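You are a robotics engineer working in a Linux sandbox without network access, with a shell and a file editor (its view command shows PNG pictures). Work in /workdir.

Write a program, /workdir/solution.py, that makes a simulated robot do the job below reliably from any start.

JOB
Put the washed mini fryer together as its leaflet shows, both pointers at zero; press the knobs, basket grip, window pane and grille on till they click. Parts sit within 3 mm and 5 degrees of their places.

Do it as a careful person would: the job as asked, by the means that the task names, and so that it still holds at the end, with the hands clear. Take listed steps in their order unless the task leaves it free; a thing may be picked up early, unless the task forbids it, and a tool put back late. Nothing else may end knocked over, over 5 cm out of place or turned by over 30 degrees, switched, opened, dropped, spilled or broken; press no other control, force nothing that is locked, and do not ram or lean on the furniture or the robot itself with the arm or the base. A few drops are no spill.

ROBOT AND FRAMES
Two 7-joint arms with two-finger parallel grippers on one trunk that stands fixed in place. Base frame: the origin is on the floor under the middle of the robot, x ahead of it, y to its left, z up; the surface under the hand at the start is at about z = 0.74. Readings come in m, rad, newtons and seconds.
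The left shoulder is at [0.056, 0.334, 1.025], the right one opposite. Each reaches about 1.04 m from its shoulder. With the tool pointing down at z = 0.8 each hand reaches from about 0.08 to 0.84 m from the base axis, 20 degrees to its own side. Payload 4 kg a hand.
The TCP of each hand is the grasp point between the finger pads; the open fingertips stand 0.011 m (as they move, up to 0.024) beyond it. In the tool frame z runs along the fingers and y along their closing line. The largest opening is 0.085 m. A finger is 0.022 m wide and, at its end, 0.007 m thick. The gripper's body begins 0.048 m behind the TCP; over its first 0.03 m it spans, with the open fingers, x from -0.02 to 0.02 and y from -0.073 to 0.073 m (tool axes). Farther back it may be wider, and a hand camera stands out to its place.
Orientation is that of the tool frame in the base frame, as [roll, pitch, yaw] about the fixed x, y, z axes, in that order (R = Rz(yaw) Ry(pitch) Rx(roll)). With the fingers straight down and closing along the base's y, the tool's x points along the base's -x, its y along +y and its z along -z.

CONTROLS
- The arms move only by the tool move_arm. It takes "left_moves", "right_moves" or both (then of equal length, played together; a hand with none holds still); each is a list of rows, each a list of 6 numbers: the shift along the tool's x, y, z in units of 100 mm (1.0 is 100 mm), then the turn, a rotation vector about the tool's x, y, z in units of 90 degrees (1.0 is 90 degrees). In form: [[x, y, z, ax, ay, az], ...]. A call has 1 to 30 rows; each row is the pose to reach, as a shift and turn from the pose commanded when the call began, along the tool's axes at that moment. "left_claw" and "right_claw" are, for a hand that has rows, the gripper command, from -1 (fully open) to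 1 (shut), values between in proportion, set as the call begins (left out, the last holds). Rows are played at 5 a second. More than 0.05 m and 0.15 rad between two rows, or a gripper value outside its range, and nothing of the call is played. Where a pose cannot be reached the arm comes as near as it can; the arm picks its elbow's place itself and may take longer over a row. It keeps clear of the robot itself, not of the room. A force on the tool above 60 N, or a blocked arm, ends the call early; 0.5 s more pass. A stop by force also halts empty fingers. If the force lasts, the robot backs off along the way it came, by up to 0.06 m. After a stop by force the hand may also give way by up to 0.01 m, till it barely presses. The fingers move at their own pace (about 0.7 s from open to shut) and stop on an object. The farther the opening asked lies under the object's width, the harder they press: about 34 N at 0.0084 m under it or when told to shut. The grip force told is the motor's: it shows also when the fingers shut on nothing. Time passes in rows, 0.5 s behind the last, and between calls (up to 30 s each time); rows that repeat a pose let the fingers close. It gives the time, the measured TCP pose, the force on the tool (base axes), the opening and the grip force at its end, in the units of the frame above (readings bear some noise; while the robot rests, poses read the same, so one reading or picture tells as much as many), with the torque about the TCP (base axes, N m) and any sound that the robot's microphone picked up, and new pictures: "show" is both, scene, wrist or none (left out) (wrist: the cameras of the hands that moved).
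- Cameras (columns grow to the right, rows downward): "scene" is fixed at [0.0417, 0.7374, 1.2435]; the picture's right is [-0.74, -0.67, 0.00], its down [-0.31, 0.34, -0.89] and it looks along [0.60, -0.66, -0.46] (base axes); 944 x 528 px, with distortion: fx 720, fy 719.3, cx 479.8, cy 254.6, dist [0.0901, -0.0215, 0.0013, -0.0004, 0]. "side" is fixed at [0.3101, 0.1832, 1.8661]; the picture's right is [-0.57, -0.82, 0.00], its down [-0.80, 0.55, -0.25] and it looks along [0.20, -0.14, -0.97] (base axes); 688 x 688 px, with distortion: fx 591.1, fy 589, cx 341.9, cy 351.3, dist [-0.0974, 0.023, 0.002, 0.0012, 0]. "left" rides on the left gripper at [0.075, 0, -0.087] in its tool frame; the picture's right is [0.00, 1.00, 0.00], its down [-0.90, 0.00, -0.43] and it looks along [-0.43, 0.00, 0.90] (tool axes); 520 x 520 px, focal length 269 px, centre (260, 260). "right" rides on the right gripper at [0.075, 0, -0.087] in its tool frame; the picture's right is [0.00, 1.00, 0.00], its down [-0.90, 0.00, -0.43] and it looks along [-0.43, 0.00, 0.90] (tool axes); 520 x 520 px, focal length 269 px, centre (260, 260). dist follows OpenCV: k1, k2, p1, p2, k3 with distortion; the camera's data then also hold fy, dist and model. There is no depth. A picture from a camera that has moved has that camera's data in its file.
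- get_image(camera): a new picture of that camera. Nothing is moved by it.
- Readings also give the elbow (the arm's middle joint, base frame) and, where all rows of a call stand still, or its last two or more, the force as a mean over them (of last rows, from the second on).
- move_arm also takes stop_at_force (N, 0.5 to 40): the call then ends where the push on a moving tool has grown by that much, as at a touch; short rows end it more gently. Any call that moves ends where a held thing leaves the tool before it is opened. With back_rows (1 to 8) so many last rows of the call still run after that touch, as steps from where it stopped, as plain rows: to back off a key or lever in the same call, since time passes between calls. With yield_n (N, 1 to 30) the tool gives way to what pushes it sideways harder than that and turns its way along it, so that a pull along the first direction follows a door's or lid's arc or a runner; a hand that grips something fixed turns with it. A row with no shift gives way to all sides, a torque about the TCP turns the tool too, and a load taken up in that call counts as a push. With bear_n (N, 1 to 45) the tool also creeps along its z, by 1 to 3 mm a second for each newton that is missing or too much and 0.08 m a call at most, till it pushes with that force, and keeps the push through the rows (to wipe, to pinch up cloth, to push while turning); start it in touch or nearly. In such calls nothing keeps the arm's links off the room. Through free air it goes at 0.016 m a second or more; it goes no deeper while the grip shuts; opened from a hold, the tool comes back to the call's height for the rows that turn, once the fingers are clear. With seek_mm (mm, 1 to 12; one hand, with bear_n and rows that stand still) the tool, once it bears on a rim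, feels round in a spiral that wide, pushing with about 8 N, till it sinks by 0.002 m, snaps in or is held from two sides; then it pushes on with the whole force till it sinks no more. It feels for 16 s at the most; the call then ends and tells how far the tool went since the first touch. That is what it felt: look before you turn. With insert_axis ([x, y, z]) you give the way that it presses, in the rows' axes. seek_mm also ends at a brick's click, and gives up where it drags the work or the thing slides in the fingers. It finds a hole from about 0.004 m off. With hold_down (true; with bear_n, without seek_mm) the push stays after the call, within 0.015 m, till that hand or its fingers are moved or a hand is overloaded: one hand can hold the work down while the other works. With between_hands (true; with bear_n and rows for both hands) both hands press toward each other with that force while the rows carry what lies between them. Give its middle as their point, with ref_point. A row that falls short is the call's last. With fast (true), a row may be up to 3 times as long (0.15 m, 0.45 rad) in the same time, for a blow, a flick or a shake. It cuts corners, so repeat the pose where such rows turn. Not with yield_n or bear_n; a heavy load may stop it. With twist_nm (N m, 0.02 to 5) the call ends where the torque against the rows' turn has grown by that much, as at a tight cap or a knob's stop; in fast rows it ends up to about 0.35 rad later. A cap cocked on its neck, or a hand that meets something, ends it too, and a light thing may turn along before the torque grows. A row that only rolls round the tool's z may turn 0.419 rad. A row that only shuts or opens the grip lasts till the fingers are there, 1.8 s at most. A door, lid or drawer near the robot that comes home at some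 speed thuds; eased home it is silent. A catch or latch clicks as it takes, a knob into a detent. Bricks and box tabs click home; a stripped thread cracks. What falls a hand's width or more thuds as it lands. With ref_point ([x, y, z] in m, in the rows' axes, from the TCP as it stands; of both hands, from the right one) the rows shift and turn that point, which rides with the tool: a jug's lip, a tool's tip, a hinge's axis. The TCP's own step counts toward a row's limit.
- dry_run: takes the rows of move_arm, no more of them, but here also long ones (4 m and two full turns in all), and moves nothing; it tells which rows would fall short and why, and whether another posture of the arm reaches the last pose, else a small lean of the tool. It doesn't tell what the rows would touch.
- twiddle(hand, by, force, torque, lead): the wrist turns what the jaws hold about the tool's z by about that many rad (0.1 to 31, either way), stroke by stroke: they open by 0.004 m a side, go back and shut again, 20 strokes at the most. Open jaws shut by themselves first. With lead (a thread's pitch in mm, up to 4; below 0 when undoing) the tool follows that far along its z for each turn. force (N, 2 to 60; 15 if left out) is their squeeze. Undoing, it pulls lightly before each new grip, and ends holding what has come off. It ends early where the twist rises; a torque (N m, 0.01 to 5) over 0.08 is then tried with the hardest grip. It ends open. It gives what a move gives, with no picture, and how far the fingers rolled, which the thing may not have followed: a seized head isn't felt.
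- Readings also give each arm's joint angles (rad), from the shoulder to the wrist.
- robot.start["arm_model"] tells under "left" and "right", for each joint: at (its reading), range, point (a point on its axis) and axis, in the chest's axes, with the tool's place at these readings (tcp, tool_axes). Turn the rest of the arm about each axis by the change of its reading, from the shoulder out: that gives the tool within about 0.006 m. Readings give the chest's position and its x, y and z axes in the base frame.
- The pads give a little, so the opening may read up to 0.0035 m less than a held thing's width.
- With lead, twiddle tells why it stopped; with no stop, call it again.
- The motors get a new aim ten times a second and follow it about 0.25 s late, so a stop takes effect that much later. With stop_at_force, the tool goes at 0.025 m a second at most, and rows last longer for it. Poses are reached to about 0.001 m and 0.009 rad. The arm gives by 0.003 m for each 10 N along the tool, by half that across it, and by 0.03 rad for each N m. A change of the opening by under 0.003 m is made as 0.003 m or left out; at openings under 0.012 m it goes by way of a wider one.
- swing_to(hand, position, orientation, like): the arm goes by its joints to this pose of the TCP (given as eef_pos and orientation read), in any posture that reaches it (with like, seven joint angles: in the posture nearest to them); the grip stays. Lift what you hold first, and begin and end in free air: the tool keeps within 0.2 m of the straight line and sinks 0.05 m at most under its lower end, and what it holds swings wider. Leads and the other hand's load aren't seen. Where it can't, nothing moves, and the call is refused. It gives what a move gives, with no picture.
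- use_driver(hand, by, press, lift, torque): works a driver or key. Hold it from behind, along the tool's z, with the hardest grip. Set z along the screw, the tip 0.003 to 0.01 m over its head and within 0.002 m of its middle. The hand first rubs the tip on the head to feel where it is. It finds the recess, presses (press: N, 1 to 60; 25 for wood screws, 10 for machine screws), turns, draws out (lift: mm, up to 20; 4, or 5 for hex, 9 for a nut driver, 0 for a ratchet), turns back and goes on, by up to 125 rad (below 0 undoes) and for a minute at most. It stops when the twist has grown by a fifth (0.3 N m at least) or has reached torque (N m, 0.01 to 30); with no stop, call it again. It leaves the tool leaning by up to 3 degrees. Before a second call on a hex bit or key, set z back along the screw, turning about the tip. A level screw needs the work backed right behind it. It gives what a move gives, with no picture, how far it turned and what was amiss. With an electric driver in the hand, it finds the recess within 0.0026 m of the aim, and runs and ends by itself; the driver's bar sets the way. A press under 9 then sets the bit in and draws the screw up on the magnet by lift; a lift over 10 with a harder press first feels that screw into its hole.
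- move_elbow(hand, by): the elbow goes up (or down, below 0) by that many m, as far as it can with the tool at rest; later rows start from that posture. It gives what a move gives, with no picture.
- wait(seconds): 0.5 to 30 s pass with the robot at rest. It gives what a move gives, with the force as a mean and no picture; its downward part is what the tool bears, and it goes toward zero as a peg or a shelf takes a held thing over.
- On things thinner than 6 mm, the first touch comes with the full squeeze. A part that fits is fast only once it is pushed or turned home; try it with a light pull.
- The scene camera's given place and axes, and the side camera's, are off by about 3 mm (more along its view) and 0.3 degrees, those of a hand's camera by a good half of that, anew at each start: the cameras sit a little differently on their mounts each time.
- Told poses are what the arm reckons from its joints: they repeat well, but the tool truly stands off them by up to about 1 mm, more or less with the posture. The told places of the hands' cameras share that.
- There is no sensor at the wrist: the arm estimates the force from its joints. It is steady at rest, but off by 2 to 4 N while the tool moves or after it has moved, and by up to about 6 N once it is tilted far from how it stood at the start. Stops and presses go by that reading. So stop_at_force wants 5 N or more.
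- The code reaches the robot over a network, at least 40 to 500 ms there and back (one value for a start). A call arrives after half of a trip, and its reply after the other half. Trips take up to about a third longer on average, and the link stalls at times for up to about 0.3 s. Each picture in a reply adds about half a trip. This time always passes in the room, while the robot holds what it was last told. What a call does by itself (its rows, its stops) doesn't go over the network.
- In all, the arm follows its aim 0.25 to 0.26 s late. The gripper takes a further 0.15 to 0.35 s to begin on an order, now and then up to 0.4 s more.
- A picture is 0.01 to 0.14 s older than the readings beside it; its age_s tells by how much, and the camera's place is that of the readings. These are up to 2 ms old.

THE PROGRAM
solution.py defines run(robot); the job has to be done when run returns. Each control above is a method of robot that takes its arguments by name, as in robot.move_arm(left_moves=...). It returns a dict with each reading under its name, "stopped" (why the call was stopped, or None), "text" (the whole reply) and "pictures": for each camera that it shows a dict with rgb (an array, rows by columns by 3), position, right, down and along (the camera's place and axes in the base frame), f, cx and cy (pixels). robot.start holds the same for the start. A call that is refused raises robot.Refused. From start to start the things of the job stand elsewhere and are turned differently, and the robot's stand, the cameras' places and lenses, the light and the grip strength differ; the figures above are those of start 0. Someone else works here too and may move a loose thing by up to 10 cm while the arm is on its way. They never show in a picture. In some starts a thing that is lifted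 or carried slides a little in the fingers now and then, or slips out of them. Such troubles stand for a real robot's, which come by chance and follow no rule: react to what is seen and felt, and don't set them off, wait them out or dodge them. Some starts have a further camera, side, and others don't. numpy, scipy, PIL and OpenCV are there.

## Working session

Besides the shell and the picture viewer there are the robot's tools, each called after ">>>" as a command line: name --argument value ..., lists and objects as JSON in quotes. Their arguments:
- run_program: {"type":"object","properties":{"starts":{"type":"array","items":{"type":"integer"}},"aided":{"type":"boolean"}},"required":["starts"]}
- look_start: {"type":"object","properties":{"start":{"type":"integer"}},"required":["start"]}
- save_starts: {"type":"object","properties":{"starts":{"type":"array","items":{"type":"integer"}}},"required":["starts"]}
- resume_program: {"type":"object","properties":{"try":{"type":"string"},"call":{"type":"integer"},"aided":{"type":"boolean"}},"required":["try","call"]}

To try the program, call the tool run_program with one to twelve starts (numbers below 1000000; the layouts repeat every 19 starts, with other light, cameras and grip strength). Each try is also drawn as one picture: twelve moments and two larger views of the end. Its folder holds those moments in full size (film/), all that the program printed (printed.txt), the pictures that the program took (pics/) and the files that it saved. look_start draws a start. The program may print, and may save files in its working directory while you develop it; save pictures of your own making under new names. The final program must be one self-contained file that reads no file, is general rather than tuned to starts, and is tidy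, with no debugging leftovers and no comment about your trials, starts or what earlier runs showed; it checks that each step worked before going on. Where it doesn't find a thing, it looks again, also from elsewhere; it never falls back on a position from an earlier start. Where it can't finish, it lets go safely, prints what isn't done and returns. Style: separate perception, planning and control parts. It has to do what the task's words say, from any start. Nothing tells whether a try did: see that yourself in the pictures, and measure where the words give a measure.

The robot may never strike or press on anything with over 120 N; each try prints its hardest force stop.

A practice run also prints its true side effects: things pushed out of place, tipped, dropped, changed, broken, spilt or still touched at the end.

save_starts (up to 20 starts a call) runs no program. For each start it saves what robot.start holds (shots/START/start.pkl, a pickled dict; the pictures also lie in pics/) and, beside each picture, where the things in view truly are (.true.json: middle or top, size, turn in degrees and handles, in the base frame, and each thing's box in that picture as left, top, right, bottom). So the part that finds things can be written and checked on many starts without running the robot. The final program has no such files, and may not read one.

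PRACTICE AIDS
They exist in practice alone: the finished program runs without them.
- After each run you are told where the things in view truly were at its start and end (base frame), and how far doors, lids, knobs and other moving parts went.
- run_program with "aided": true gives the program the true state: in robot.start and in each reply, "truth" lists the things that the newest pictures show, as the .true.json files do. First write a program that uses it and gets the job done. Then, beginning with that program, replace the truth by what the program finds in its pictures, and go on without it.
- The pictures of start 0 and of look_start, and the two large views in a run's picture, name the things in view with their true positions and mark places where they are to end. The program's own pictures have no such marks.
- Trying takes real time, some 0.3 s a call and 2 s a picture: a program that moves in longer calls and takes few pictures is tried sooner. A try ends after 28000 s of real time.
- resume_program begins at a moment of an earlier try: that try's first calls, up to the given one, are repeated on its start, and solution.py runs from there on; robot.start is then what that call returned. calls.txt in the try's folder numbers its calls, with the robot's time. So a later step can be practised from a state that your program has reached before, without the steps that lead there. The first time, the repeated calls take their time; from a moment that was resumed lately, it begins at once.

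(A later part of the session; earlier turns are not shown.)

```bash
cd /workdir; cat src/30_planning.py src/40_control.py
```

```text
# ======================================================================================
# Planning
# ======================================================================================

BACK_WALL, SIDE_WALL = 0.985, -0.53
FOOD_SIDE, FOOD_HEIGHT = 0.44, 0.04     # trays stand on the table beyond this y


class Arm:
    """What one arm can reach with its elbow up."""
    UPPER, FORE, WRIST, STRETCH = 0.4208, 0.3143, 0.3095, 0.722

    def __init__(self, hand, start):
        self.side = 1 if hand == 'left' else -1
        self.shoulder = np.array(start['chest position']) + (0.056, 0.334 * self.side, 0)
        self.limits = np.array(start['arm_model'][hand]['range'])
        self.home = frame((0.43, 0.35 * self.side, 1.04), tool_axes(180))

    def to_wrist(self, tool):
        return tool[:3, 3] - self.WRIST * tool[:3, 2] - self.shoulder

    def elbow(self, tool):
        span = self.to_wrist(tool)
        length = min(np.linalg.norm(span), self.UPPER + self.FORE - 0.002)
        out = span / np.linalg.norm(span)
        over = UP - out * out[2]
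        along = (self.UPPER ** 2 - self.FORE ** 2 + length ** 2) / (2 * length)
        return self.shoulder + out * along + over / np.linalg.norm(over) * np.sqrt(self.UPPER ** 2 - along ** 2)

    def joints(self, tool):
        upper = (self.elbow(tool) - self.shoulder) / self.UPPER
        fore = self.to_wrist(tool) - upper * self.UPPER
        fore /= np.linalg.norm(fore)
        hinge = np.cross(upper, fore) / np.linalg.norm(np.cross(upper, fore))
        first, second = (np.column_stack([np.cross(hinge, link), hinge, link]) for link in (upper, fore))
        q1, q2, q3 = Rotation.from_matrix(first).as_euler('ZYZ')
        q5, q6, q7 = Rotation.from_matrix(second.T @ tool[:3, :3] @ turn(UP * 180)).as_euler('ZYZ')
        return np.array([-q1, q2, q3, np.arccos(upper @ fore), q5, q6, q7]) * np.tile((self.side, 1), 4)[:7]

    def reaches(self, tool):
        if not 0.3 < np.linalg.norm(self.to_wrist(tool)) <= self.STRETCH or tool[1, 3] * self.side < -0.2:
            return False
        joints = self.joints(tool)
        margin = np.array([0.05, 0.05, 0.05, 0.05, 0.05, 0.08, 0.35])
        return bool(joints[5] > 0.3 and np.all(joints > self.limits[:, 0] + margin)
                    and np.all(joints < self.limits[:, 1] - margin))

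    def drawn_in(self, tool):
        """The level shift that brings a pose within reach."""
        span = self.to_wrist(tool)
        out = np.linalg.norm(span[:2])
        allowed = np.sqrt(max(self.STRETCH ** 2 - span[2] ** 2, 0.04))
        return np.append(span[:2] * min(allowed / out - 1, 0), 0)

    def unwound(self, tool):
        """The tool's spin, counted so that it doesn't pass the stop of the last joint."""
        span = self.to_wrist(tool)
        bearing = np.degrees(np.arctan2(span[1], span[0]))
        return bearing + (spin_and_lean(tool)[0] - bearing) % 360


class Room:
    """The table, the walls and the blocks of some parts, as things to keep clear of."""

    def __init__(self, parts):
        self.parts = [part for part in parts if part.pose is not None]

    def clearance(self, points, table=True):
        x, y, z = points.T
        return min(BACK_WALL - x.max(), y.min() - SIDE_WALL, z.min() - TABLE if table else 1,
                   np.maximum(FOOD_SIDE - y, z - TABLE - FOOD_HEIGHT).min(),
                   *(part.distances(points).min() for part in self.parts))

    def lift_needed(self, points, margin):
        """How far the points have to be raised to pass over everything."""
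        floor = np.where(points[:, 1] > FOOD_SIDE - margin, TABLE + FOOD_HEIGHT, TABLE + 0.01)
        for part in self.parts:
            heading = level(0, 0, 0, yaw_of(part.pose))
            blocks = carry(inverse(heading) @ part.pose, part.kind.corners).reshape(-1, 8, 3)
            least, most = blocks.min(axis=1), blocks.max(axis=1)
            local = carry(inverse(heading), points)[:, None]
            over = np.all(((local > least - margin) & (local < most + margin))[..., :2], axis=2)
            floor = np.maximum(floor, (over * most[:, 2]).max(axis=1))
        return max((floor + margin - points[:, 2]).max(), 0.0)


def plan_route(room, carriers, start, goal, points, margin=0.02, lowest=0.0):
    """Poses from `start` to `goal` that keep `points`, given in the tool's frame, above everything.

    `carriers` lists the arms that come along, each with its tool's pose in the leading tool's frame.
    """
    arm = carriers[0][0]
    ends = np.array([[*pose[:3, 3], arm.unwound(pose), *spin_and_lean(pose)[1]] for pose in (start, goal)])
    change = ends[1] - ends[0]
    count = 2 + int(max(np.linalg.norm(change[:2]) / 0.015, np.linalg.norm(change[3:]) / 6))
    line = np.linspace(ends[0], ends[1], count)
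    line[:, 2] = max(ends[:, 2].min(), lowest)
    poses = [frame(row[:3], tool_axes(row[3], row[4:])) for row in line]
    for _ in range(3):
        for pose in poses:
            for carrier, offset in carriers:
                pose[:3, 3] += carrier.drawn_in(pose @ offset)
            placed = carry(pose, points)
            pose[:2, 3] += min(BACK_WALL - placed[:, 0].max(), 0), max(SIDE_WALL - placed[:, 1].min(), 0)
        heights = np.array([pose[2, 3] + room.lift_needed(carry(pose, points), margin) for pose in poses])
        heights[[0, -1]] = np.maximum(heights[[0, -1]], ends[:, 2])
        steps = np.maximum(abs(np.arange(count)[:, None] - np.arange(count)) - 1, 0)
        for pose, height in zip(poses, (heights - 0.02 * steps).max(axis=1)):
            pose[2, 3] = height
    return poses + [goal]


def plan_view(room, arms, target, distance, avoid=()):
    """A hand and a pose from which its camera looks down on `target`, as steeply as it can."""
    sight = CAMERA_AXES @ (0, -0.37, 1) / np.hypot(0.37, 1)
    points = hand_points(WIDEST)
    options = []
    for hand, spin, slope in product(HANDS, (180, 225, 135, 270, 90), (0, 8, 16, 24, 32, 40, 50)):
        out = (target - arms[hand].shoulder)[:2]
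        axes = tool_axes(spin, out / np.linalg.norm(out) * slope)
        tool = frame(target - axes @ (sight * distance + CAMERA_PLACE), axes)
        options.append((slope + abs(spin - 180) / 10 + 20 * np.linalg.norm(out), hand, tool))
    for _, hand, tool in sorted(options, key=lambda option: option[0]):
        fresh = all(apart(tool, earlier)[1] > 40 for earlier in avoid)
        if fresh and arms[hand].reaches(tool) and room.clearance(carry(tool, points)) > 0.02:
            return hand, tool
    return None


@dataclass
class Hold:
    """A part, the hands that take it, their poses in its frame and the pose that it is to get."""
    part: Part
    hands: tuple
    grasp: Grasp
    tools: tuple
    goal: np.ndarray
    origin: np.ndarray = None
    lifted: bool = False

    def at(self, pose):
        return {hand: pose @ tool for hand, tool in zip(self.hands, self.tools)}


def grasp_works(parts, arms, hold, pose, opening, rise, floor=TABLE + 0.0005):
    """Whether the hands can come straight down from `rise` to the part at `pose`."""
    others = [part for part in parts if part is not hold.part]
    on_fryer = pose[2, 3] > TABLE + 0.025
    around_body = Room(others)
    around_fingers = Room([part for part in others if not (on_fryer and part.fitted)])
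    for hand, tool in hold.at(pose).items():
        if not (arms[hand].reaches(tool) and arms[hand].reaches(raised(tool, rise))):
            return False
        shut = carry(tool, finger_points(hold.grasp.width))
        if (shut[:, 2].min() < floor
                or around_fingers.clearance(carry(tool, finger_points(opening)), table=False) < 0.002
                or around_body.clearance(carry(tool, body_points(opening))) < 0.005):
            return False
    return True


def plan_hold(parts, arms, part, pose, goals, seating):
    """The cheapest way to take the part at `pose` and bring it to one of `goals`, or None."""
    options = []
    for grasp, goal in product(part.kind.grasps, goals):
        if grasp.seats or not seating:
            turning = abs(wrapped(yaw_of(goal) - yaw_of(pose)))
            for hands in ([HANDS, HANDS[::-1]] if len(grasp.tools) == 2 else [(hand,) for hand in HANDS]):
                hold = Hold(part, hands, grasp, grasp.tools, goal)
                tool = pose @ grasp.tools[0]
                crossing = -100 * sum(arms[hand].side * at[1, 3] for hand, at in hold.at(pose).items())
                facing = 3 * (tool[1, 0] < -0.5) + 8 * (tool[0, 0] < -0.7)
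                options.append((grasp.cost + turning / 10 + crossing + facing, hold))
    rise = part.kind.entry * MM + 0.015 if seating else 0.03
    for _, hold in sorted(options, key=lambda option: option[0]):
        crossed = len(hold.hands) == 2 and any(
            tools['left'][1, 3] < tools['right'][1, 3] + 0.09 or tools['left'][0, 0] < 0
            for tools in (hold.at(pose), hold.at(hold.goal)))
        if (not crossed and grasp_works(parts, arms, hold, pose, hold.grasp.opening, 0.04)
                and grasp_works(parts, arms, hold, hold.goal, hold.grasp.width + 0.008, rise, TABLE - 0.004)):
            return hold
    return None


def bare_spots(parts, part, near):
    """Poses on the bare table around the fryer where the part has room, the nearest first."""
    room = Room([other for other in parts if other is not part])
    spots = [level(x, y, TABLE) for x in np.arange(0.42, 0.71, 0.04) for y in np.arange(-0.38, 0.31, 0.04)]
    spots.sort(key=lambda spot: np.linalg.norm(spot[:2, 3] - near[:2, 3]))
    outline = part.kind.underside + UP * 0.003
    return [spot for spot in spots if room.clearance(carry(spot, outline), table=False) > 0.045]


def plan_regrasp(parts, arms, part):
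    """A hold that takes the part to a bare spot from where it can be taken to its seat, or None."""
    yaws = np.arange(0, 360, part.kind.period)
    for spot in bare_spots(parts, part, part.pose)[:40:2]:
        if plan_hold(parts, arms, part, spot, part.seats(), seating=True):
            hold = plan_hold(parts, arms, part, part.pose, [spot @ level(0, 0, 0, yaw) for yaw in yaws], seating=False)
            if hold:
                return hold
    return None


def plan_rake(parts, arms, part):
    """Hand, opening and the two ends of a stroke that draws a flat part nearer with the fingertips."""
    room = Room([other for other in parts if other is not part])
    outline = carry(part.pose, part.kind.underside)
    middle = outline.mean(axis=0)
    facing = wrapped(yaw_of(part.pose), 90)
    options = []
    for hand, share, slope, sideways, gap, stroke in product(
            HANDS, (1.0, 0.6, 0.0), range(10, 56, 5), (0, -10, 10, -20, 20), (0.04, 0.01), (0.09, 0.05)):
        heading = turn(UP * facing * share)
        tip = middle + heading[:, 0] * (((outline - middle) @ heading[:, 0]).max() + 0.012)
        axes = tool_axes(180 + facing * share, heading[:2, :2] @ (slope, sideways))
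        tool = frame(tip - axes[:, 2] * finger_reach(gap), axes)
        tool = raised(tool, part.pose[2, 3] + 0.002 - carry(tool, finger_points(gap))[:, 2].min())
        cost = (slope + 2 * abs(sideways) + 20 * (1 - share) - 400 * gap - 300 * stroke
                - 100 * arms[hand].side * middle[1])
        options.append((cost, hand, gap, tool, -heading[:, 0] * (stroke + 0.012)))
    for _, hand, gap, tool, pull in sorted(options, key=lambda option: option[0]):
        shifts = [frame(pull * share) for share in (0, 0.25, 0.5, 0.75, 1)]
        if (arms[hand].reaches(raised(tool, 0.03)) and all(arms[hand].reaches(shift @ tool) for shift in shifts)
                and all(room.clearance(carry(shift @ tool, hand_points(gap)), table=False) > 0.006 for shift in shifts)
                and all(room.clearance(carry(shift, outline + UP * 0.003), table=False) > 0.004 for shift in shifts[2:])):
            return hand, gap, tool, shifts[-1] @ tool
    return None


def plan_press(parts, arms, part):
    """Hand, opening and pose with which the fingertips rest on top of the part."""
    *top, gap = np.array(part.kind.press) * MM
    room = Room([other for other in parts if other is not part])
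    for slope, hand, spin in product((0, 5, 10, 15, 20, 25), HANDS[::-1], ACROSS_X if gap else (180, 270, 90)):
        out = (part.pose[:3, 3] - arms[hand].shoulder)[:2]
        axes = tool_axes(yaw_of(part.pose) + spin, out / np.linalg.norm(out) * slope)
        tool = frame(carry(part.pose, top) - axes[:, 2] * finger_reach(gap), axes)
        tips = carry(tool, finger_points(gap))
        touching = tips[tips[:, 2] < tips[:, 2].min() + 0.001].mean(axis=0)
        tool[:3, 3] += carry(part.pose, top) - touching if not gap else UP * (carry(part.pose, top) - touching)
        if arms[hand].reaches(raised(tool, 0.02)) and room.clearance(carry(tool, body_points(gap))) > 0.005:
            return hand, gap, tool
    return None


# ======================================================================================
# Control
# ======================================================================================

class Setback(Exception):
    """A step didn't come off; the part has to be looked for and tried again."""


class Driver:
    """Moves the hands by poses in the base frame and keeps the newest readings."""
    ROWS, ROW_TURN = 30, 7.5

    def __init__(self, robot):
        self.robot = robot
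        self.readings = robot.start
        self.aims = {hand: self.pose(hand) for hand in HANDS}
        self.snapped = False

    def pose(self, hand):
        angles = self.readings[hand + '_orientation']
        return frame(self.readings[hand + '_eef_pos'], Rotation.from_euler('xyz', angles).as_matrix())

    def gap(self, hand):
        return self.readings[hand + '_finger_gap']

    def call(self, control, **arguments):
        try:
            self.readings = getattr(self.robot, control)(**arguments)
        except self.robot.Refused as refusal:
            raise Setback(f'the robot refused a move ({refusal})') from refusal
        self.snapped |= 'snap' in str(self.readings.get('heard', ''))
        return self.readings['stopped']

    def resync(self, hands):
        for hand in hands:
            self.aims[hand] = self.pose(hand)

    def move(self, paths, step=0.04, gap=None, touch=None):
        """Follow each hand's list of poses; True if they got to the end without a stop."""
        legs = [{hand: self.aims[hand] for hand in paths}] + [dict(zip(paths, poses)) for poses in zip(*paths.values())]
        lengths = [max(max(np.divide(apart(a[hand], b[hand]), (step, self.ROW_TURN))) for hand in paths)
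                   for a, b in zip(legs, legs[1:])]
        marks = np.concatenate([[0], np.cumsum(np.maximum(lengths, 1e-6))])
        stations = np.interp(np.linspace(0, marks[-1], 2 + int(marks[-1]))[1:], marks, np.arange(len(legs)))
        rows = []
        for station in [*stations] + [stations[-1]] * (1 if touch else 2):
            leg = min(int(station), len(legs) - 2)
            rows.append({hand: between(legs[leg][hand], legs[leg + 1][hand], station - leg) for hand in paths})
        for first in range(0, len(rows), self.ROWS):
            batch = rows[first:first + self.ROWS]
            arguments = {'stop_at_force': touch} if touch else {}
            for hand in paths:
                arguments[hand + '_moves'] = [self.row(self.aims[hand], poses[hand]) for poses in batch]
                if gap is not None:
                    arguments[hand + '_claw'] = self.claw(gap)
            if stop := self.call('move_arm', **arguments):
                if 'left the tool' in stop:
                    self.call('wait', seconds=1.0)
                self.resync(paths)
                return False
            self.aims.update(batch[-1])
        if any(apart(self.aims[hand], self.pose(hand))[0] > 0.004 for hand in paths) and not touch:
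            self.resync(paths)
        return True

    @staticmethod
    def row(start, goal):
        step = inverse(start) @ goal
        return [*map(float, step[:3, 3] * 10), *map(float, Rotation.from_matrix(step[:3, :3]).as_rotvec(degrees=True) / 90)]

    @staticmethod
    def claw(gap):
        return float(np.clip(1 - 2 * gap / WIDEST, -1, 1))

    def grip(self, hands, gap):
        arguments = {hand + '_moves': [[0.0] * 6] for hand in hands}
        self.call('move_arm', **arguments, **{hand + '_claw': self.claw(gap) for hand in hands})

    def bear(self, hand, force, rows=5, seek=None):
        """Press straight down with this force, feeling round for a hole if `seek` (mm) is given."""
        arguments = {hand + '_moves': [[0.0] * 6] * rows, 'bear_n': force,
                     'insert_axis': (self.pose(hand)[:3, :3].T @ -UP).tolist()}
        self.call('move_arm', **arguments, **({'seek_mm': seek} if seek else {}))
        self.resync([hand])

    def swing(self, hand, tool, joints):
        angles = Rotation.from_matrix(tool[:3, :3]).as_euler('xyz')
        stopped = self.call('swing_to', hand=hand, position=tool[:3, 3].tolist(), orientation=angles.tolist(),
                            like=joints.tolist())
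        self.aims[hand] = self.pose(hand) if stopped else tool

    def photograph(self, hand):
        return self.robot.get_image(camera=hand)['pictures'][hand]
```

```bash
cd /workdir; cat src/50_job.py src/90_dev.py
```

```text
# ======================================================================================
# The job: getting about and looking
# ======================================================================================

CRUISE = 0.97           # an empty hand crosses the table at least this high
OVERVIEW = 0.38
SURVEY = ((0.52, 0.25), (0.76, 0.26), (0.66, -0.05), (0.78, -0.33), (0.54, -0.32))


class Scout:
    """Moves the empty hands about and keeps track of where the things are."""

    def __init__(self, robot):
        self.driver = Driver(robot)
        self.arms = {hand: Arm(hand, robot.start) for hand in HANDS}
        self.mounts = {}
        self.parts = fryer_parts()
        self.things = self.parts + [Part('leaflet', 'leaflet')]

    def travel(self, hand, goal, gap=WIDEST, alone=True):
        if alone:
            self.park(HANDS[hand == 'left'])
        start = self.driver.aims[hand]
        far = np.linalg.norm((goal - start)[:2, 3]) > 0.15
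        points = hand_points(max(gap, self.driver.gap(hand)))
        route = plan_route(Room(self.things), [(self.arms[hand], np.eye(4))], start, goal, points,
                           lowest=CRUISE if far else 0.0)
        if not self.driver.move({hand: route}, gap=gap):
            raise Setback(f'the {hand} arm was stopped on its way')

    def park(self, hand):
        arm = self.arms[hand]
        if apart(self.driver.aims[hand], arm.home)[0] > 0.02:
            self.travel(hand, arm.home, alone=False)
        if np.linalg.norm(self.driver.readings[hand + '_elbow'] - arm.elbow(arm.home)) > 0.09:
            self.driver.swing(hand, arm.home, arm.joints(arm.home))

    def rise(self, hands, height):
        paths = {}
        for hand in hands:
            top = raised(self.driver.aims[hand], height)
            paths[hand] = [frame(self.arms[hand].drawn_in(top)) @ top]
        self.driver.move(paths)

    def prepare(self):
        """Bring the arms into their working posture and find out how the cameras sit on the hands."""
        for hand, arm in self.arms.items():
            self.driver.swing(hand, arm.home, arm.joints(arm.home))
        for hand, arm in self.arms.items():
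            for spin in (0, 40, -40):
                if hand not in self.mounts:
                    self.driver.move({hand: [arm.home @ level(0, 0, 0, spin)]}, gap=WIDEST)
                    mount = calibrate_mount(self.driver.photograph(hand))
                    self.mounts.update({} if mount is None else {hand: mount})

    def look(self, hand):
        picture = Picture(self.driver.photograph(hand), self.mounts.get(hand, TOLD_MOUNT), self.driver.gap(hand))
        self.driver.aims[hand] = picture.tool
        return picture

    def look_at(self, target, distance, earlier=()):
        """A list with one picture of the target from a new side, or with none if there is no such view."""
        view = plan_view(Room(self.things), self.arms, np.array(target), distance, [picture.tool for picture in earlier])
        if view is None:
            return []
        self.travel(*view)
        return [self.look(view[0])]

    def survey(self, wanted):
        """Look over the whole table for the wanted things, and again from other sides for those not found."""
        earlier = {spot: [] for spot in SURVEY}
        for _ in range(2):
            missing = [thing for kind in SHAPES for thing in wanted if thing.kind_name == kind and thing.pose is None]
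            if missing:
                earlier = {spot: self.look_at((*spot, TABLE), OVERVIEW, earlier[spot]) for spot in SURVEY}
                for thing in missing:
                    thing.pose = search(thing, sum(earlier.values(), []), self.things, BENCH)

    def inspect(self, part):
        """Measure a part from close by; whether it was where it was thought to be."""
        size = np.ptp(part.kind.corners, axis=0)
        target = carry(part.pose, part.kind.middle) + UP * 0.3 * size[2]
        pictures, found = [], None
        for zoom in (1.0, 1.2):
            pictures += self.look_at(target, zoom * max(0.19, 1.35 * size[:2].max()), pictures)
            found = pictures and measure(part, pictures, self.things)
            if found:
                part.pose, changed = found
                if not changed:
                    break
        if found and part.on_fryer:
            self.check_host(part, pictures[-1])
        elif found and tilt_of(part.pose) < 2 and part.pose[2, 3] < TABLE + 0.0025:
            part.pose = level(*part.pose[:2, 3], TABLE, yaw_of(part.pose))
        return bool(found)

    def locate(self, part):
        """Measure the part's pose, looking farther afield if it isn't where it was."""
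        if part.pose is not None:
            if self.inspect(part):
                return
            last, part.pose = carry(part.pose, part.kind.middle), None
            pictures = self.look_at(last, OVERVIEW)
            part.pose = search(part, pictures, self.things, last[:2] + np.array([[-TILE], [TILE]]))
        self.survey([part])
        if part.pose is None or not self.inspect(part):
            part.pose = None
            raise Setback(f'the {part.name} is not to be seen')

    def check_host(self, part, picture):
        """Measure what the part is fitted to once more, in the picture that shows the part."""
        host = part.host
        if share_in_view(host, picture, self.things) > GLIMPSE:
            sighting = follow(host, [picture], self.things, host.pose, (1.5, 1.5, 0.3, 0.1, 0.1, 0.7))
            if sighting.support > 0.55:
                host.pose = sighting.pose
            elif sighting.support < 0.4:
                raise Setback(f'the {host.name} is not where it was')

    def locate_fryer(self):
        """Measure the fryer by the uppermost of its big parts; the others go along with that."""
        fitted = [part for part in self.parts if part.fitted]
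        anchor = [part for part in fitted if part.kind_name in ('housing', 'pan', 'cover')][-1]
        before, loose = anchor.pose, [thing for thing in self.things if not thing.fitted]
        if not self.inspect_alone(anchor):
            pictures = self.look_at(before[:3, 3], OVERVIEW)
            area = before[:2, 3] + np.array([[-TILE], [TILE]])
            found = search(anchor, pictures, loose, area, [before[2, 3] - TABLE])
            if found is None:
                raise Setback('the fryer is not to be seen')
            anchor.pose = anchor.turned_like(found, before)
        for part in fitted:
            if part is not anchor:
                part.pose = anchor.pose @ inverse(before) @ part.pose

    def inspect_alone(self, part):
        pictures = self.look_at(carry(part.pose, UP * part.kind.height), 0.28)
        sighting = pictures and confirm(part, pictures, self.things, follow(part, pictures, self.things, part.pose), 0.08)
        if sighting:
            part.pose = sighting.pose
        return bool(sighting)


# ======================================================================================
# The job: handling
# ======================================================================================

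TRIES = 8
CLICK_FORCE = 30.0


class Assembly(Scout):
    hold = None

    def lower(self, goals):
        """Go down slowly; how far above the goal a touch has ended it."""
        for _ in range(3):
            before = min(self.driver.pose(hand)[2, 3] for hand in goals)
            if self.driver.move({hand: [goal] for hand, goal in goals.items()}, step=0.004, touch=7):
                return 0.0
            if self.hold:
                self.check_grip()
            short = max(self.driver.pose(hand)[2, 3] - goal[2, 3] for hand, goal in goals.items())
            if short < 0.005 or before - min(self.driver.pose(hand)[2, 3] for hand in goals) < 0.001:
                break
        return short

    def shift(self, tools):
        if not self.driver.move({hand: [tool] for hand, tool in tools.items()}):
            raise Setback('a hand was stopped')

    def take(self, hold):
        part = hold.part
        tips = carry(hold.tools[0], finger_points(hold.grasp.opening))[:, 2].min()
        hover = part.kind.height - tips + 0.03
        for hand, tool in hold.at(raised(part.pose, hover)).items():
            elbow_room = frame((0, 0.05 * self.arms[hand].side * (len(hold.hands) - 1), 0))
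            self.travel(hand, elbow_room @ tool, hold.grasp.opening, alone=len(hold.hands) == 1)
        if len(hold.hands) == 2:
            self.shift(hold.at(raised(part.pose, hover)))
        for _ in range(3):
            views = [[self.look(hand)] for hand in hold.hands]
            sightings = [confirm(part, view, self.things, follow(part, view, self.things, part.pose), 0.1) for view in views]
            if not all(sightings):
                raise Setback(f'the {part.name} has moved')
            distance, angle = apart(part.pose, sightings[0].pose)
            part.pose = between(sightings[0].pose, sightings[-1].pose, 0.5)
            if distance < 0.003 and angle < 3:
                break
            self.shift(hold.at(raised(part.pose, hover)))
        self.shift(hold.at(raised(part.pose, hover - 0.02)))
        if self.lower(hold.at(part.pose)) > 0.002:
            raise Setback(f'the fingers met something above the {part.name}')
        self.driver.grip(hold.hands, 0)
        self.hold, hold.origin = hold, part.pose
        self.check_grip()

    def check_grip(self):
        hold = self.hold
        hold.part.pose = self.driver.pose(hold.hands[0]) @ inverse(hold.tools[0])
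        if any(abs(self.driver.gap(hand) - hold.grasp.width) > 0.004 for hand in hold.hands):
            raise Setback(f'the {hold.part.name} is not in the fingers')

    def check_hold(self):
        """Look whether the part has slid in the fingers; the picture is returned."""
        hold = self.hold
        self.check_grip()
        picture = self.look(hold.hands[0])
        hold.part.pose = picture.tool @ inverse(hold.tools[0])
        if len(hold.hands) == 1:
            sighting = gauge(hold.part, picture)
            distance, angle = apart(sighting.pose, hold.part.pose)
            if sighting.support > 0.55 and (distance > 0.002 or angle > 2):
                hold.part.pose, hold.tools = sighting.pose, (inverse(sighting.pose) @ picture.tool,)
        return picture

    def convey(self, pose, sag=0.0):
        """Carry the held part to this pose."""
        hold = self.hold
        hold.lifted = True
        self.rise(hold.hands, 0.025)
        self.check_grip()
        into_tool = inverse(hold.tools[0])
        carriers = [(self.arms[hand], into_tool @ tool) for hand, tool in zip(hold.hands, hold.tools)]
        points = np.vstack([carry(into_tool, hold.part.kind.underside - UP * sag)]
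                           + [carry(offset, hand_points(hold.grasp.width)) for _, offset in carriers])
        room = Room([thing for thing in self.things if thing is not hold.part])
        route = plan_route(room, carriers, self.driver.aims[hold.hands[0]], pose @ hold.tools[0], points)
        arrived = self.driver.move({hand: [tool @ offset for tool in route]
                                    for hand, (_, offset) in zip(hold.hands, carriers)}, step=0.03)
        self.check_grip()
        if not arrived:
            raise Setback(f'the {hold.part.name} was stopped on its way')

    def release(self):
        hold, self.hold = self.hold, None
        spare = max(0.006, 0.4 * (hold.grasp.opening - hold.grasp.width))
        self.driver.grip(hold.hands, hold.grasp.width + spare)
        self.rise(hold.hands, 0.055)

    def set_down(self, pose, sag=0.0):
        part = self.hold.part
        self.convey(raised(pose, 0.03 + sag), sag)
        self.lower(self.hold.at(raised(pose, -0.002)))
        self.release()
        part.pose = pose

    def is_down(self, seat):
        self.check_grip()
        return self.hold.part.pose[2, 3] - seat[2, 3] <= self.hold.part.kind.slack * MM

    def insert(self):
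        hold = self.hold
        part, hand = hold.part, hold.hands[0]
        entry = part.kind.entry * MM
        aside = level(*np.array(part.kind.peek) * MM, entry + 0.012)
        self.convey(hold.goal @ aside)
        self.driver.snapped = False
        for _ in range(3):
            picture = self.check_hold()
            picture.mask(part.pose, part.kind.corners.reshape(-1, 8, 3))
            self.check_host(part, picture)
            seat = part.nearest_seat()
            self.driver.move({hand: [hold.at(raised(seat, entry + height))[hand] for height in (0.012, 0.004)] for hand in hold.hands})
            self.lower(hold.at(raised(seat, -0.003)))
            if len(hold.hands) == 1 and not self.is_down(seat):
                self.check_hold()
                for seek in (None, 3):
                    if not self.is_down(seat):
                        self.driver.bear(hand, 8, seek=seek)
            if self.is_down(seat):
                break
            self.shift(hold.at(raised(seat, entry + 0.016)))
            self.shift(hold.at(seat @ aside))
        else:
            raise Setback(f'the {part.name} does not go in')
        if part.kind.press:
            self.push_home(part, hand)
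        self.release()
        part.pose = seat

    def push_home(self, part, hand):
        if not self.driver.snapped:
            for force in (0.75 * CLICK_FORCE, CLICK_FORCE):
                if not self.driver.snapped:
                    self.driver.bear(hand, force)
            self.driver.bear(hand, 5)
        part.clicked = self.driver.snapped

    def press(self, part):
        """Press a part that lies on its seat with the fingertips."""
        plan = plan_press(self.things, self.arms, part)
        if plan is None:
            raise Setback(f'the {part.name} cannot be pressed')
        hand, gap, tool = plan
        self.travel(hand, raised(tool, 0.02), gap)
        self.driver.snapped = False
        self.lower({hand: raised(tool, -0.003)})
        self.push_home(part, hand)
        self.rise([hand], 0.04)

    def rake(self, part):
        plan = plan_rake(self.things, self.arms, part)
        if plan is None:
            raise Setback(f'the {part.name} is out of reach')
        hand, gap, start, end = plan
        self.travel(hand, raised(start, 0.03), gap)
        if self.lower({hand: start}) < 0.003:
            self.driver.move({hand: [end, between(end, start, 0.1)]}, step=0.012)
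            part.pose = frame(0.85 * (end - start)[:3, 3]) @ part.pose
        self.rise([hand], 0.04)

    def bring(self, part):
        """Take the part to its seat or, if no grasp allows that, to a better place."""
        hold = plan_hold(self.things, self.arms, part, part.pose, part.seats(), seating=True)
        if hold:
            self.take(hold)
            self.insert()
        elif hold := plan_regrasp(self.things, self.arms, part):
            self.take(hold)
            self.set_down(hold.goal)
        else:
            self.rake(part)

    def put_back(self):
        """Lay what is still in the fingers back where it was taken from."""
        hold = self.hold
        kept = {hand: tool for hand, tool in zip(hold.hands, hold.tools) if self.driver.gap(hand) > 0.004}
        if not hold.lifted:
            self.release()
        elif not kept:
            self.hold = None
            hold.part.pose = level(*hold.part.pose[:2, 3], TABLE, yaw_of(hold.part.pose))
        else:
            lost = [hand for hand in hold.hands if hand not in kept]
            hold.hands, hold.tools = zip(*kept.items())
            hold.grasp = replace(hold.grasp, width=self.driver.gap(hold.hands[0]))
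            for hand in lost:
                self.rise([hand], 0.03)
                self.park(hand)
            self.set_down(hold.origin, 0.085 if lost else 0.0)

    def recover(self):
        """Put down what is still held, lift the hands clear and make sure of the fryer."""
        for _ in range(4):
            try:
                if self.hold:
                    self.put_back()
                for hand in HANDS:
                    if self.driver.pose(hand)[2, 3] < CRUISE:
                        self.rise([hand], 0.04)
                return self.locate_fryer()
            except Setback as setback:
                print(setback)

    def is_seated(self, part):
        distance, angle = apart(part.nearest_seat(), part.pose)
        return distance < 0.003 and angle < 4

    def fit(self, part):
        for _ in range(TRIES):
            try:
                self.locate(part)
                if not self.is_seated(part):
                    self.bring(part)
                elif part.kind.press and not part.clicked:
                    self.press(part)
                else:
                    part.pose, part.fitted = part.turned_like(part.pose, part.seat), True
                    return True
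            except Setback as setback:
                print(f'{setback}; trying again')
                self.recover()
        return False

    def run(self):
        self.prepare()
        self.survey(self.things)
        self.locate(self.parts[0])
        for part in self.parts[1:]:
            if not self.fit(part):
                break
        for hand in HANDS:
            self.park(hand)
        left = [part.name for part in self.parts if not part.fitted]
        print('Not done: ' + ', '.join(left) if left else 'The fryer is put together.')


def run(robot):
    Assembly(robot).run()

# ---------------- development overlay ----------------
import pickle, sys, traceback, time
TRUE_NAMES={'housing':'mini fryer housing','pan':'enamel oil pan','heater':'heating unit','knob':'pointer knob','basket':'small mesh basket','grip':'basket grip','cover':'mini fryer cover','pane':'window pane','pale pad':'grease filter pad','dark pad':'charcoal filter pad','grille':'vent grille','leaflet':'mini fryer leaflet'}
LOG=open('log.txt','w'); SHOTS=[]; CTX=[]; ASM=[]; T0=time.time(); HOOKS=[]
def say(*a): print(*a,file=LOG,flush=True)
def P3(M): return 'None' if M is None else '(%.4f %.4f %.4f y%.1f t%.1f)'%(*M[:3,3],yaw_of(M),tilt_of(M))
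def stack():
    f=sys._getframe(2); n=[]
    while f:
        if f.f_code.co_name not in('call','move','<listcomp>','<dictcomp>','<module>','run','wrap','photograph','look','_call','_photo','inner') and 'solution' in f.f_code.co_filename: n.append(f.f_code.co_name)
        f=f.f_back
    return '<'.join(n[:3])
_c=Driver.call
def _call(s,control,**kw):
    st=_c(s,control,**kw); L=s.readings; s.n=getattr(s,'n',0)+1
    hs=[h for h in HANDS if h+'_moves' in kw or kw.get('hand')==h]
    say(s.n,'%.0f'%L['time_s'],stack(),{k:v for k,v in kw.items() if k in('stop_at_force','bear_n','seek_mm')} or '',*['%s %s n%d F%s g%.1f/%.0f E%.2f/%.2f'%(h[0],np.round(L[h+'_eef_pos'],4).tolist(),len(kw.get(h+'_moves',[])),L[h+'_contact_force'],L[h+'_finger_gap']*1e3,L[h+'_grip_force'],L[h+'_elbow'][1],np.linalg.norm(L[h+'_elbow']-ASM[0].arms[h].elbow(s.pose(h)))) for h in hs],'STOP '+st.replace('the force on the tool changed by as much as was asked','touch').replace('stopped in row','').replace('; the commanded pose is now the measured one','')[:200] if st else '','HEARD '+str(L['heard']) if L.get('heard') else '')
    return st
Driver.call=_call
def _photo(s,hand):
    r=s.robot.get_image(camera=hand); s.n=getattr(s,'n',0)+1; raw=dict(r['pictures'][hand]); raw['truth']=r.get('truth') or []; raw['n']=s.n
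    A=ASM[0]; cur=CTX[-1] if CTX else None
    SHOTS.append(dict({k:v for k,v in raw.items() if k!='rgb'},hand=hand,gap=s.gap(hand),why=stack(),part=cur,tool=s.pose(hand),aim=s.aims[hand],poses={p.name:(None if p.pose is None else p.pose.copy(),p.fitted) for p in A.things},hold=A.hold and (A.hold.part.name,A.hold.hands,A.hold.tools)))
    t=[(x['centre'],x['yaw']+90,x['tilt']) for x in raw['truth'] if cur and x['name']==TRUE_NAMES[next(p for p in A.things if p.name==cur).kind_name]]
    say(s.n,'PIC',hand[0],stack(),*(['true',*t] if t else []))
    return raw
Driver.photograph=_photo
def spy(owner,name,text,before=False):
    f=owner[name] if isinstance(owner,dict) else getattr(owner,name)
    def inner(*a,**k):
        if before: say(text(*a))
        r=f(*a,**k)
        if not before: say(text(r,*a))
        return r
    owner.__setitem__(name,inner) if isinstance(owner,dict) else setattr(owner,name,inner)
G=globals()
def _fit(s,part): CTX.append(part.name); return '===== %s cpu %.0f wall %.0f'%(part.name,time.process_time(),time.time()-T0)
spy(Assembly,'fit',_fit,True)
spy(Assembly,'take',lambda s,h:'  TAKE %s spin %.0f lean %s w %.0f %s -> %s'%(h.hands,*(lambda a:(a[0],np.round(a[1])))(spin_and_lean(h.part.pose@h.tools[0])),h.grasp.width*1e3,P3(h.part.pose),P3(h.goal)),True)
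spy(G,'search',lambda r,p,*a:'  SEARCH %s %s'%(p.name,P3(r)))
spy(G,'measure',lambda r,p,*a:'  MEASURE %s %s %s'%(p.name,P3(r[0] if r else None),'CHANGED' if r and r[1] else ''))
spy(G,'gauge',lambda r,p,*a:'  GAUGE %.2f d%s a%.1f %s'%(r.support,np.round((r.pose-p.pose)[:3,3]*1e3,1),apart(r.pose,p.pose)[1],'NOTE slid' if r.support>.55 and (apart(r.pose,p.pose)[0]>.002 or apart(r.pose,p.pose)[1]>2) else ''))
_follow=follow
def follow(part,pictures,things,guess,*a):
    r=_follow(part,pictures,things,guess,*a); who=sys._getframe(1).f_code.co_name
    if who not in('search',): say('    follow',who,part.name,'%.2f seen %.2f'%(r.support,r.seen),np.round((r.pose-guess)[:3,3]*1e3,1),'a%.1f'%apart(r.pose,guess)[1])
    return r
spy(Assembly,'is_seated',lambda r,s,p:'  SEATED %s %s a%.1f'%(r,np.round((inverse(p.nearest_seat())@p.pose)[:3,3]*1e3,1),apart(p.nearest_seat(),p.pose)[1]))
_init=Setback.__init__
def init(s,msg): say('  SETBACK',msg); _init(s,msg)
Setback.__init__=init
def run(robot):
    A=Assembly(robot); ASM.append(A)
    try:
        if HOOKS: HOOKS[0](A)
        else: A.run()
    except Exception: say(traceback.format_exc()); print(traceback.format_exc()[-150:])
    finally: pickle.dump(SHOTS,open('shots.pkl','wb')); pickle.dump(A.mounts,open('mounts.pkl','wb')); say('END cpu %.0f wall %.0f'%(time.process_time(),time.time()-T0))
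```

```bash
cd /workdir; cat dev/vis.py dev/data.py dev/sub.py; grep -n -A45 '===== basket grip' runs/016_start40/log.txt | cut -c1-200
```

```text
import sys; sys.path.insert(0,'/workdir/dev')
from data import *; from mont import mont
import time
def build(files=('00_geometry','10_parts','15_shapes','16_models','20_perception','22_finding')):
    src=''.join(open(f'/workdir/src/{f}.py').read() for f in files if os.path.exists(f'/workdir/src/{f}.py'))
    open('/workdir/dev/_v%d.py'%os.getpid(),'w').write(src); fn='/workdir/dev/_v%d.py'%os.getpid()
    import linecache; linecache.getlines(fn); c=linecache.cache[fn]; linecache.cache[fn]=(c[0],None,c[2],c[3]); os.remove(fn)
    exec(compile(src,fn,'exec'),globals())
build()
def overlay(pic,items,zoom=2,box=None,gamma=0.7,mask=False,size=None):
    """items: (shape,pose,others). green found, red not"""
    P=[]
    for shape,pose,others in items:
        pts,tan,tones,w,_=edges_in_view(shape,pose,pic,others)
        if len(pts)==0: continue
        px,n=pic.outward(carry(pose,pts),tan@pose[:3,:3].T); o,c=pic.nearest_edges(px,n,tones,1.5); P.append((px,n,o,c))
    if box is None:
        a=np.vstack([p[0] for p in P]) if P else np.array([[0,0],[520,520]]); lo=np.maximum(a.min(0)-14,0).astype(int); hi=np.minimum(a.max(0)+14,520).astype(int); box=(*lo,*hi)
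    x0,y0,x1,y1=box
    if size: zoom=min(size/(x1-x0),size/(y1-y0))
    im=(255*(pic.rgb/255)**gamma).astype(np.uint8)
    if mask: im[pic.masked>0,2]=160
    im=cv2.resize(im[y0:y1,x0:x1],None,fx=zoom,fy=zoom,interpolation=cv2.INTER_CUBIC)
    for px,n,o,c in P:
        for p,oo,cc in zip(px,o,c):
            q=((p-(x0,y0)+0.5)*zoom-0.5)*16
            cv2.circle(im,(int(q[0]),int(q[1])),16,(0,255,0) if cc/(1+oo**4)>0.5 else (255,0,0),-1,cv2.LINE_AA,4)
    return im

def fit_params(make,P,free,groups,iters=4,psig=1.0,reach=2.0,verbose=True,first=(4,3,2,2,1.5,1.5)):
    """groups: dicts pics, pose, prior, spread, others, [pivot]. P dict of params"""
    P=dict(P); P0=dict(P)
    for it in range(iters):
        sh=make(P); D=[]
        for k in free:
            for e in (0.01,-0.01,0.001,-0.001):
                s2=make({**P,k:P[k]+e})
                if len(s2.points)==len(sh.points) and abs(s2.points-sh.points).max()<abs(e)*MM*6: break
            else: print('no deriv',k); s2=sh
            D.append((s2.points-sh.points)/e)
        D=np.array(D); n=len(free); H=np.eye(n)/psig**2*len(groups)**.5; g=np.array([P0[k]-P[k] for k in free])/psig**2*len(groups)**.5; sup=[]
        index={tuple(p):i for i,p in enumerate(np.hstack([sh.points,abs(sh.tangents)]))}
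        for G in groups:
            piv=G.get('pivot',G['prior'])
            s=refine(sh,G['pics'],G['pose'],G['prior'],G['spread'],G.get('others',()),first if it==0 else (2,1.5,1.5),piv); G['pose']=pose=s.pose; G['support']=s.support; G['seen']=s.seen; sup.append(s.support)
            st=1/(np.array(G['spread'],float)*np.repeat((MM,np.pi/180),3))**2
            moved=inverse(piv)@pose@inverse(G['prior'])@piv; drift=np.concatenate([moved[:3,3],Rotation.from_matrix(moved[:3,:3]).as_rotvec()]); G['drift']=drift*np.repeat((1e3,180/np.pi),3)
            A=np.zeros((6+n,6+n)); b=np.zeros(6+n); A[:6,:6]=np.diag(st); b[:6]=-st*drift
            for pic in G['pics']:
                pts,tan,tones,w,_=edges_in_view(sh,pose,pic,G.get('others',()))
                if len(pts)<4: continue
                ids=[index[tuple(p)] for p in np.hstack([pts,abs(tan)])]
                placed=carry(pose,pts); px,nr=pic.outward(placed,tan@pose[:3,:3].T); o,c=pic.nearest_edges(px,nr,tones,reach)
                local=carry(inverse(pic.camera),placed); sl=np.column_stack([nr,-np.sum(nr*local[:,:2],1)/local[:,2]]); sw=(sl*pic.focal/local[:,2:])@pic.camera[:3,:3].T
                sp=sw@piv[:3,:3]; rows=np.hstack([sp,np.cross(carry(inverse(piv),placed)-drift[:3],sp),np.einsum('ij,kij->ik',sw@pose[:3,:3],D[:,ids])])
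                t=w*c/(1+(o/(0.5*reach))**2); A+=rows.T@(rows*t[:,None]); b+=rows.T@(o*t)
            K=A[6:,:6]@np.linalg.inv(A[:6,:6]); H+=A[6:,6:]-K@A[:6,6:]; g+=b[6:]-K@b[:6]
        d=np.linalg.solve(H,g)*1.3
        for k,x in zip(free,d): P[k]+=x
        if verbose and it in (0,iters-1): print(it,'support %.3f min %.2f'%(np.mean(sup),np.min(sup)),'maxstep %.2f'%abs(d).max())
    print({k:round(float(P[k]),2) for k in P})
    dr=np.array([G['drift'] for G in groups]); print('drift mean',dr.mean(0).round(2),'sd',dr.std(0).round(2))
    return P

TRUE={'housing':'mini fryer housing','pan':'enamel oil pan','heater':'heating unit','knob':'pointer knob','basket':'small mesh basket','grip':'basket grip','cover':'mini fryer cover','pane':'window pane','pale pad':'grease filter pad','dark pad':'charcoal filter pad','grille':'vent grille','leaflet':'mini fryer leaflet'}
KINDOF={v:k for k,v in TRUE.items()}
def true_pose(t):
    z=t['centre'][2]-t['size'][2]/2
    if abs(z-TABLE)<0.0016: z=TABLE
    P=level(*t['centre'][:2],z,t['yaw']+90)
    return P@frame((-0.0095,0,0)) if t['name']=='mini fryer housing' else P
_M={}
def mounts(run):
    fn=f'/workdir/dev/mounts/{run}.pkl'; os.makedirs('/workdir/dev/mounts',exist_ok=True)
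    if run not in _M:
        if os.path.exists(fn): _M[run]=pickle.load(open(fn,'rb'))
        else:
            S=load(run); _M[run]={h:np.mean([m for m in [calibrate_mount(dict(s,rgb=rgb(s))) for s in [s for s in S if s['hand']==h and s['gap']>0.0843][:3]] if m is not None],0) for h in HANDS}
            for m in _M[run].values(): m[:3,:3]=Rotation.from_matrix(m[:3,:3]).as_matrix()
            pickle.dump(_M[run],open(fn,'wb'))
    return _M[run]
def picture(s):
    p=Picture(dict(s,rgb=rgb(s)),mounts(s['run'])[s['hand']],s['gap']); p.s=s; return p
def truths(s,kind): return [true_pose(t) for t in s['truth'] if t['name']==TRUE[kind] and t['tilt']<8]
RUNS=[os.path.basename(d) for d in sorted(glob.glob('/workdir/runs/01[24]*'))]
NAME={p.kind_name:p.name for p in fryer_parts()}
def crop(pic,pose,size,zoomto=440,gamma=0.6):
    px=pic.pixels(carry(pose,size)); lo=np.maximum(px.min(0)-8,0).astype(int); hi=np.minimum(px.max(0)+8,520).astype(int)
    return overlay(pic,[],box=(*lo,*hi),gamma=gamma,size=zoomto)
import pickle,glob,cv2,numpy as np,os
def load(run,rgb=True):
    d=run if '/' in run else f'/workdir/runs/{run}'
    S=pickle.load(open(d+'/shots.pkl','rb'))
    F=[f for f in sorted(glob.glob(d+'/pics/*.png'),key=lambda f:int(os.path.basename(f).split('_')[0])) if not os.path.basename(f).startswith('000')]
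    if 'rgb' not in S[0]:
        F=F[len(F)-len(S):] if len(F)>len(S) else F
        for s,f in zip(S,F):
            assert s['hand'] in os.path.basename(f),(f,s['hand']); s['file']=f; s['run']=os.path.basename(d)
    return S
def rgb(s):
    return s['rgb'] if 'rgb' in s else cv2.imread(s['file'])[:,:,::-1].copy()
def sub(f,*pairs):
    f='/workdir/src/'+f; s=open(f).read()
    for a,b in pairs:
        assert s.count(a)>=1,(f,a); s=s.replace(a,b)
    open(f,'w').write(s)
def cut(f,a,b,new):
    f='/workdir/src/'+f; s=open(f).read(); i=s.index(a); j=s.index(b,i) if b else len(s)
    open(f,'w').write(s[:i]+new+s[j:])
223:===== basket grip cpu 60 wall 464
224-125 284 travel<park<travel  r [0.4302, -0.3499, 1.0397] n11 F[0.5, -1.7, -1.2] g85.1/0 E-0.34/0.00  
225-126 288 travel<look_at<inspect  l [0.6397, 0.3232, 0.8569] n11 F[1.2, 0.9, 1.2] g85.1/0 E0.32/0.01  
226-127 PIC l look_at<inspect<locate
227-    follow measure basket grip 0.97 seen 1.00 [0.3 0.5 0.2] a0.1
228-    follow measure basket grip 0.97 seen 1.00 [ 0.  -0.   0.6] a0.3
229-  MEASURE basket grip (0.6969 0.3240 0.7403 y-113.4 t0.0) 
230-  SEATED False [ 256.8  373.9 -129.9] a113.4
231-  TAKE ('left',) spin -113 lean [0. 0.] w 22 (0.6969 0.3240 0.7400 y-113.4 t0.0) -> (0.4406 -0.0502 0.8701 y0.0 t0.1)
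232-128 291 travel<take<bring  l [0.6818, 0.2875, 0.8103] n11 F[0.7, 1.8, 0.8] g42.5/0 E0.26/0.05  
233-129 PIC l take<bring<fit
234-    follow take basket grip 0.95 seen 1.00 [ 0.6 -0.2  0.2] a0.1
235-130 294 shift<take<bring  l [0.682, 0.2871, 0.791] n3 F[-0.3, 0.1, 1.2] g42.5/0 E0.26/0.05  
236-131 296 lower<take<bring {'stop_at_force': 7} l [0.6818, 0.2872, 0.7676] n7 F[1.2, 0.5, 0.5] g42.5/0 E0.26/0.05  
237-132 298 grip<take<bring  l [0.6818, 0.2872, 0.7677] n1 F[1.3, 0.5, 0.7] g22.9/35 E0.26/0.05  
238-133 299 rise<convey<insert  l [0.682, 0.2872, 0.7928] n3 F[1.2, 1.3, -0.8] g22.9/35 E0.26/0.05  
239-134 306 convey<insert<bring  l [0.529, 0.0198, 0.928] n30 F[0.7, -0.2, 0.2] g22.9/35 E0.25/0.09  
240-135 308 convey<insert<bring  l [0.5094, -0.0145, 0.9219] n6 F[0.9, 0.3, 0.6] g22.9/35 E0.24/0.11  
241-136 PIC l check_hold<insert<bring
242-  GAUGE 0.95 d[ 0.2 -0.  -0.5] a0.5 
243-    follow check_host basket 0.75 seen 0.66 [ 1.2  0.1 -0.1] a0.4
244-137 311 insert<bring<fit  l [0.4822, -0.0506, 0.9149] n4 F[1.3, 2.2, -0.1] g22.9/34 E0.22/0.11  
245-138 313 lower<insert<bring {'stop_at_force': 7} l [0.4827, -0.0504, 0.9003] n7 F[-0.1, 0.9, 1.5] g22.9/35 E0.21/0.11 STOP  7 (left hand): touch; the commanded pose now lies on the row's line, as f
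246-139 314 lower<insert<bring {'stop_at_force': 7} l [0.4825, -0.0508, 0.9003] n3 F[0.3, -0.3, 1.4] g22.9/35 E0.22/0.11 STOP  3 (left hand): touch; the commanded pose now lies on the row's line, as f
247-140 316 bear<push_home<insert {'bear_n': 22.5} l [0.4822, -0.051, 0.8987] n5 F[-2.6, 5.3, 21.7] g22.9/35 E0.21/0.11  HEARD snap
248-141 317 bear<push_home<insert {'bear_n': 5} l [0.4823, -0.051, 0.8988] n5 F[0.5, 1.2, 4.5] g22.9/35 E0.21/0.11  
249-142 319 grip<release<insert  l [0.4823, -0.0509, 0.8986] n1 F[0.9, 0.4, 0.4] g30.1/0 E0.21/0.11  
250-143 320 rise<release<insert  l [0.4827, -0.0508, 0.9516] n4 F[0.2, 0.4, -0.7] g30.1/0 E0.22/0.10  
251-144 327 travel<park<travel  l [0.4294, 0.3501, 1.0378] n27 F[0.2, 0.1, 0.1] g85.1/0 E0.34/0.00  
252-145 330 travel<look_at<inspect  r [0.3837, -0.0499, 0.9863] n11 F[0.4, -1.7, -0.1] g85.1/0 E-0.26/0.03  
253-146 PIC r look_at<inspect<locate
254-    follow measure basket grip 0.85 seen 1.00 [-0.  -0.8  0.3] a0.3
255-    follow measure basket grip 0.93 seen 1.00 [ 0.2 -0.3  2.8] a1.1
256-  MEASURE basket grip (0.4421 -0.0519 0.8734 y0.1 t1.1) CHANGED
257-147 333 travel<look_at<inspect  r [0.4044, -0.089, 1.0251] n8 F[-0.2, -1.7, -1.6] g85.1/0 E-0.29/0.04  
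258-148 PIC r look_at<inspect<locate
259-    follow measure basket grip 0.88 seen 1.00 [-0.1  0.3 -0.1] a0.1
260-    follow measure basket grip 0.91 seen 1.00 [-0.1  0.5 -0.4] a2.3
261-  MEASURE basket grip (0.4419 -0.0512 0.8734 y0.1 t1.0) 
262-    follow check_host basket 0.92 seen 0.55 [-0.8 -0.6  0.1] a0.2
263-  SEATED False [ 0.7 -0.3  3. ] a1.0
264-  TAKE ('right',) spin -180 lean [ 0. -1.] w 22 (0.4419 -0.0512 0.8734 y0.1 t1.0) -> (0.4412 -0.0509 0.8704 y0.2 t0.2)
265-149 336 travel<take<bring  r [0.4823, -0.0508, 0.9438] n8 F[0.4, -0.6, -0.7] g41.9/0 E-0.23/0.03  
266-150 PIC r take<bring<fit
267-    follow take basket grip 0.92 seen 1.00 [ 2.  -0.2 -0.1] a0.0
268-151 338 shift<take<bring  r [0.4839, -0.0506, 0.9243] n3 F[-0.9, -1.5, -0.1] g41.9/0 E-0.23/0.03  
```

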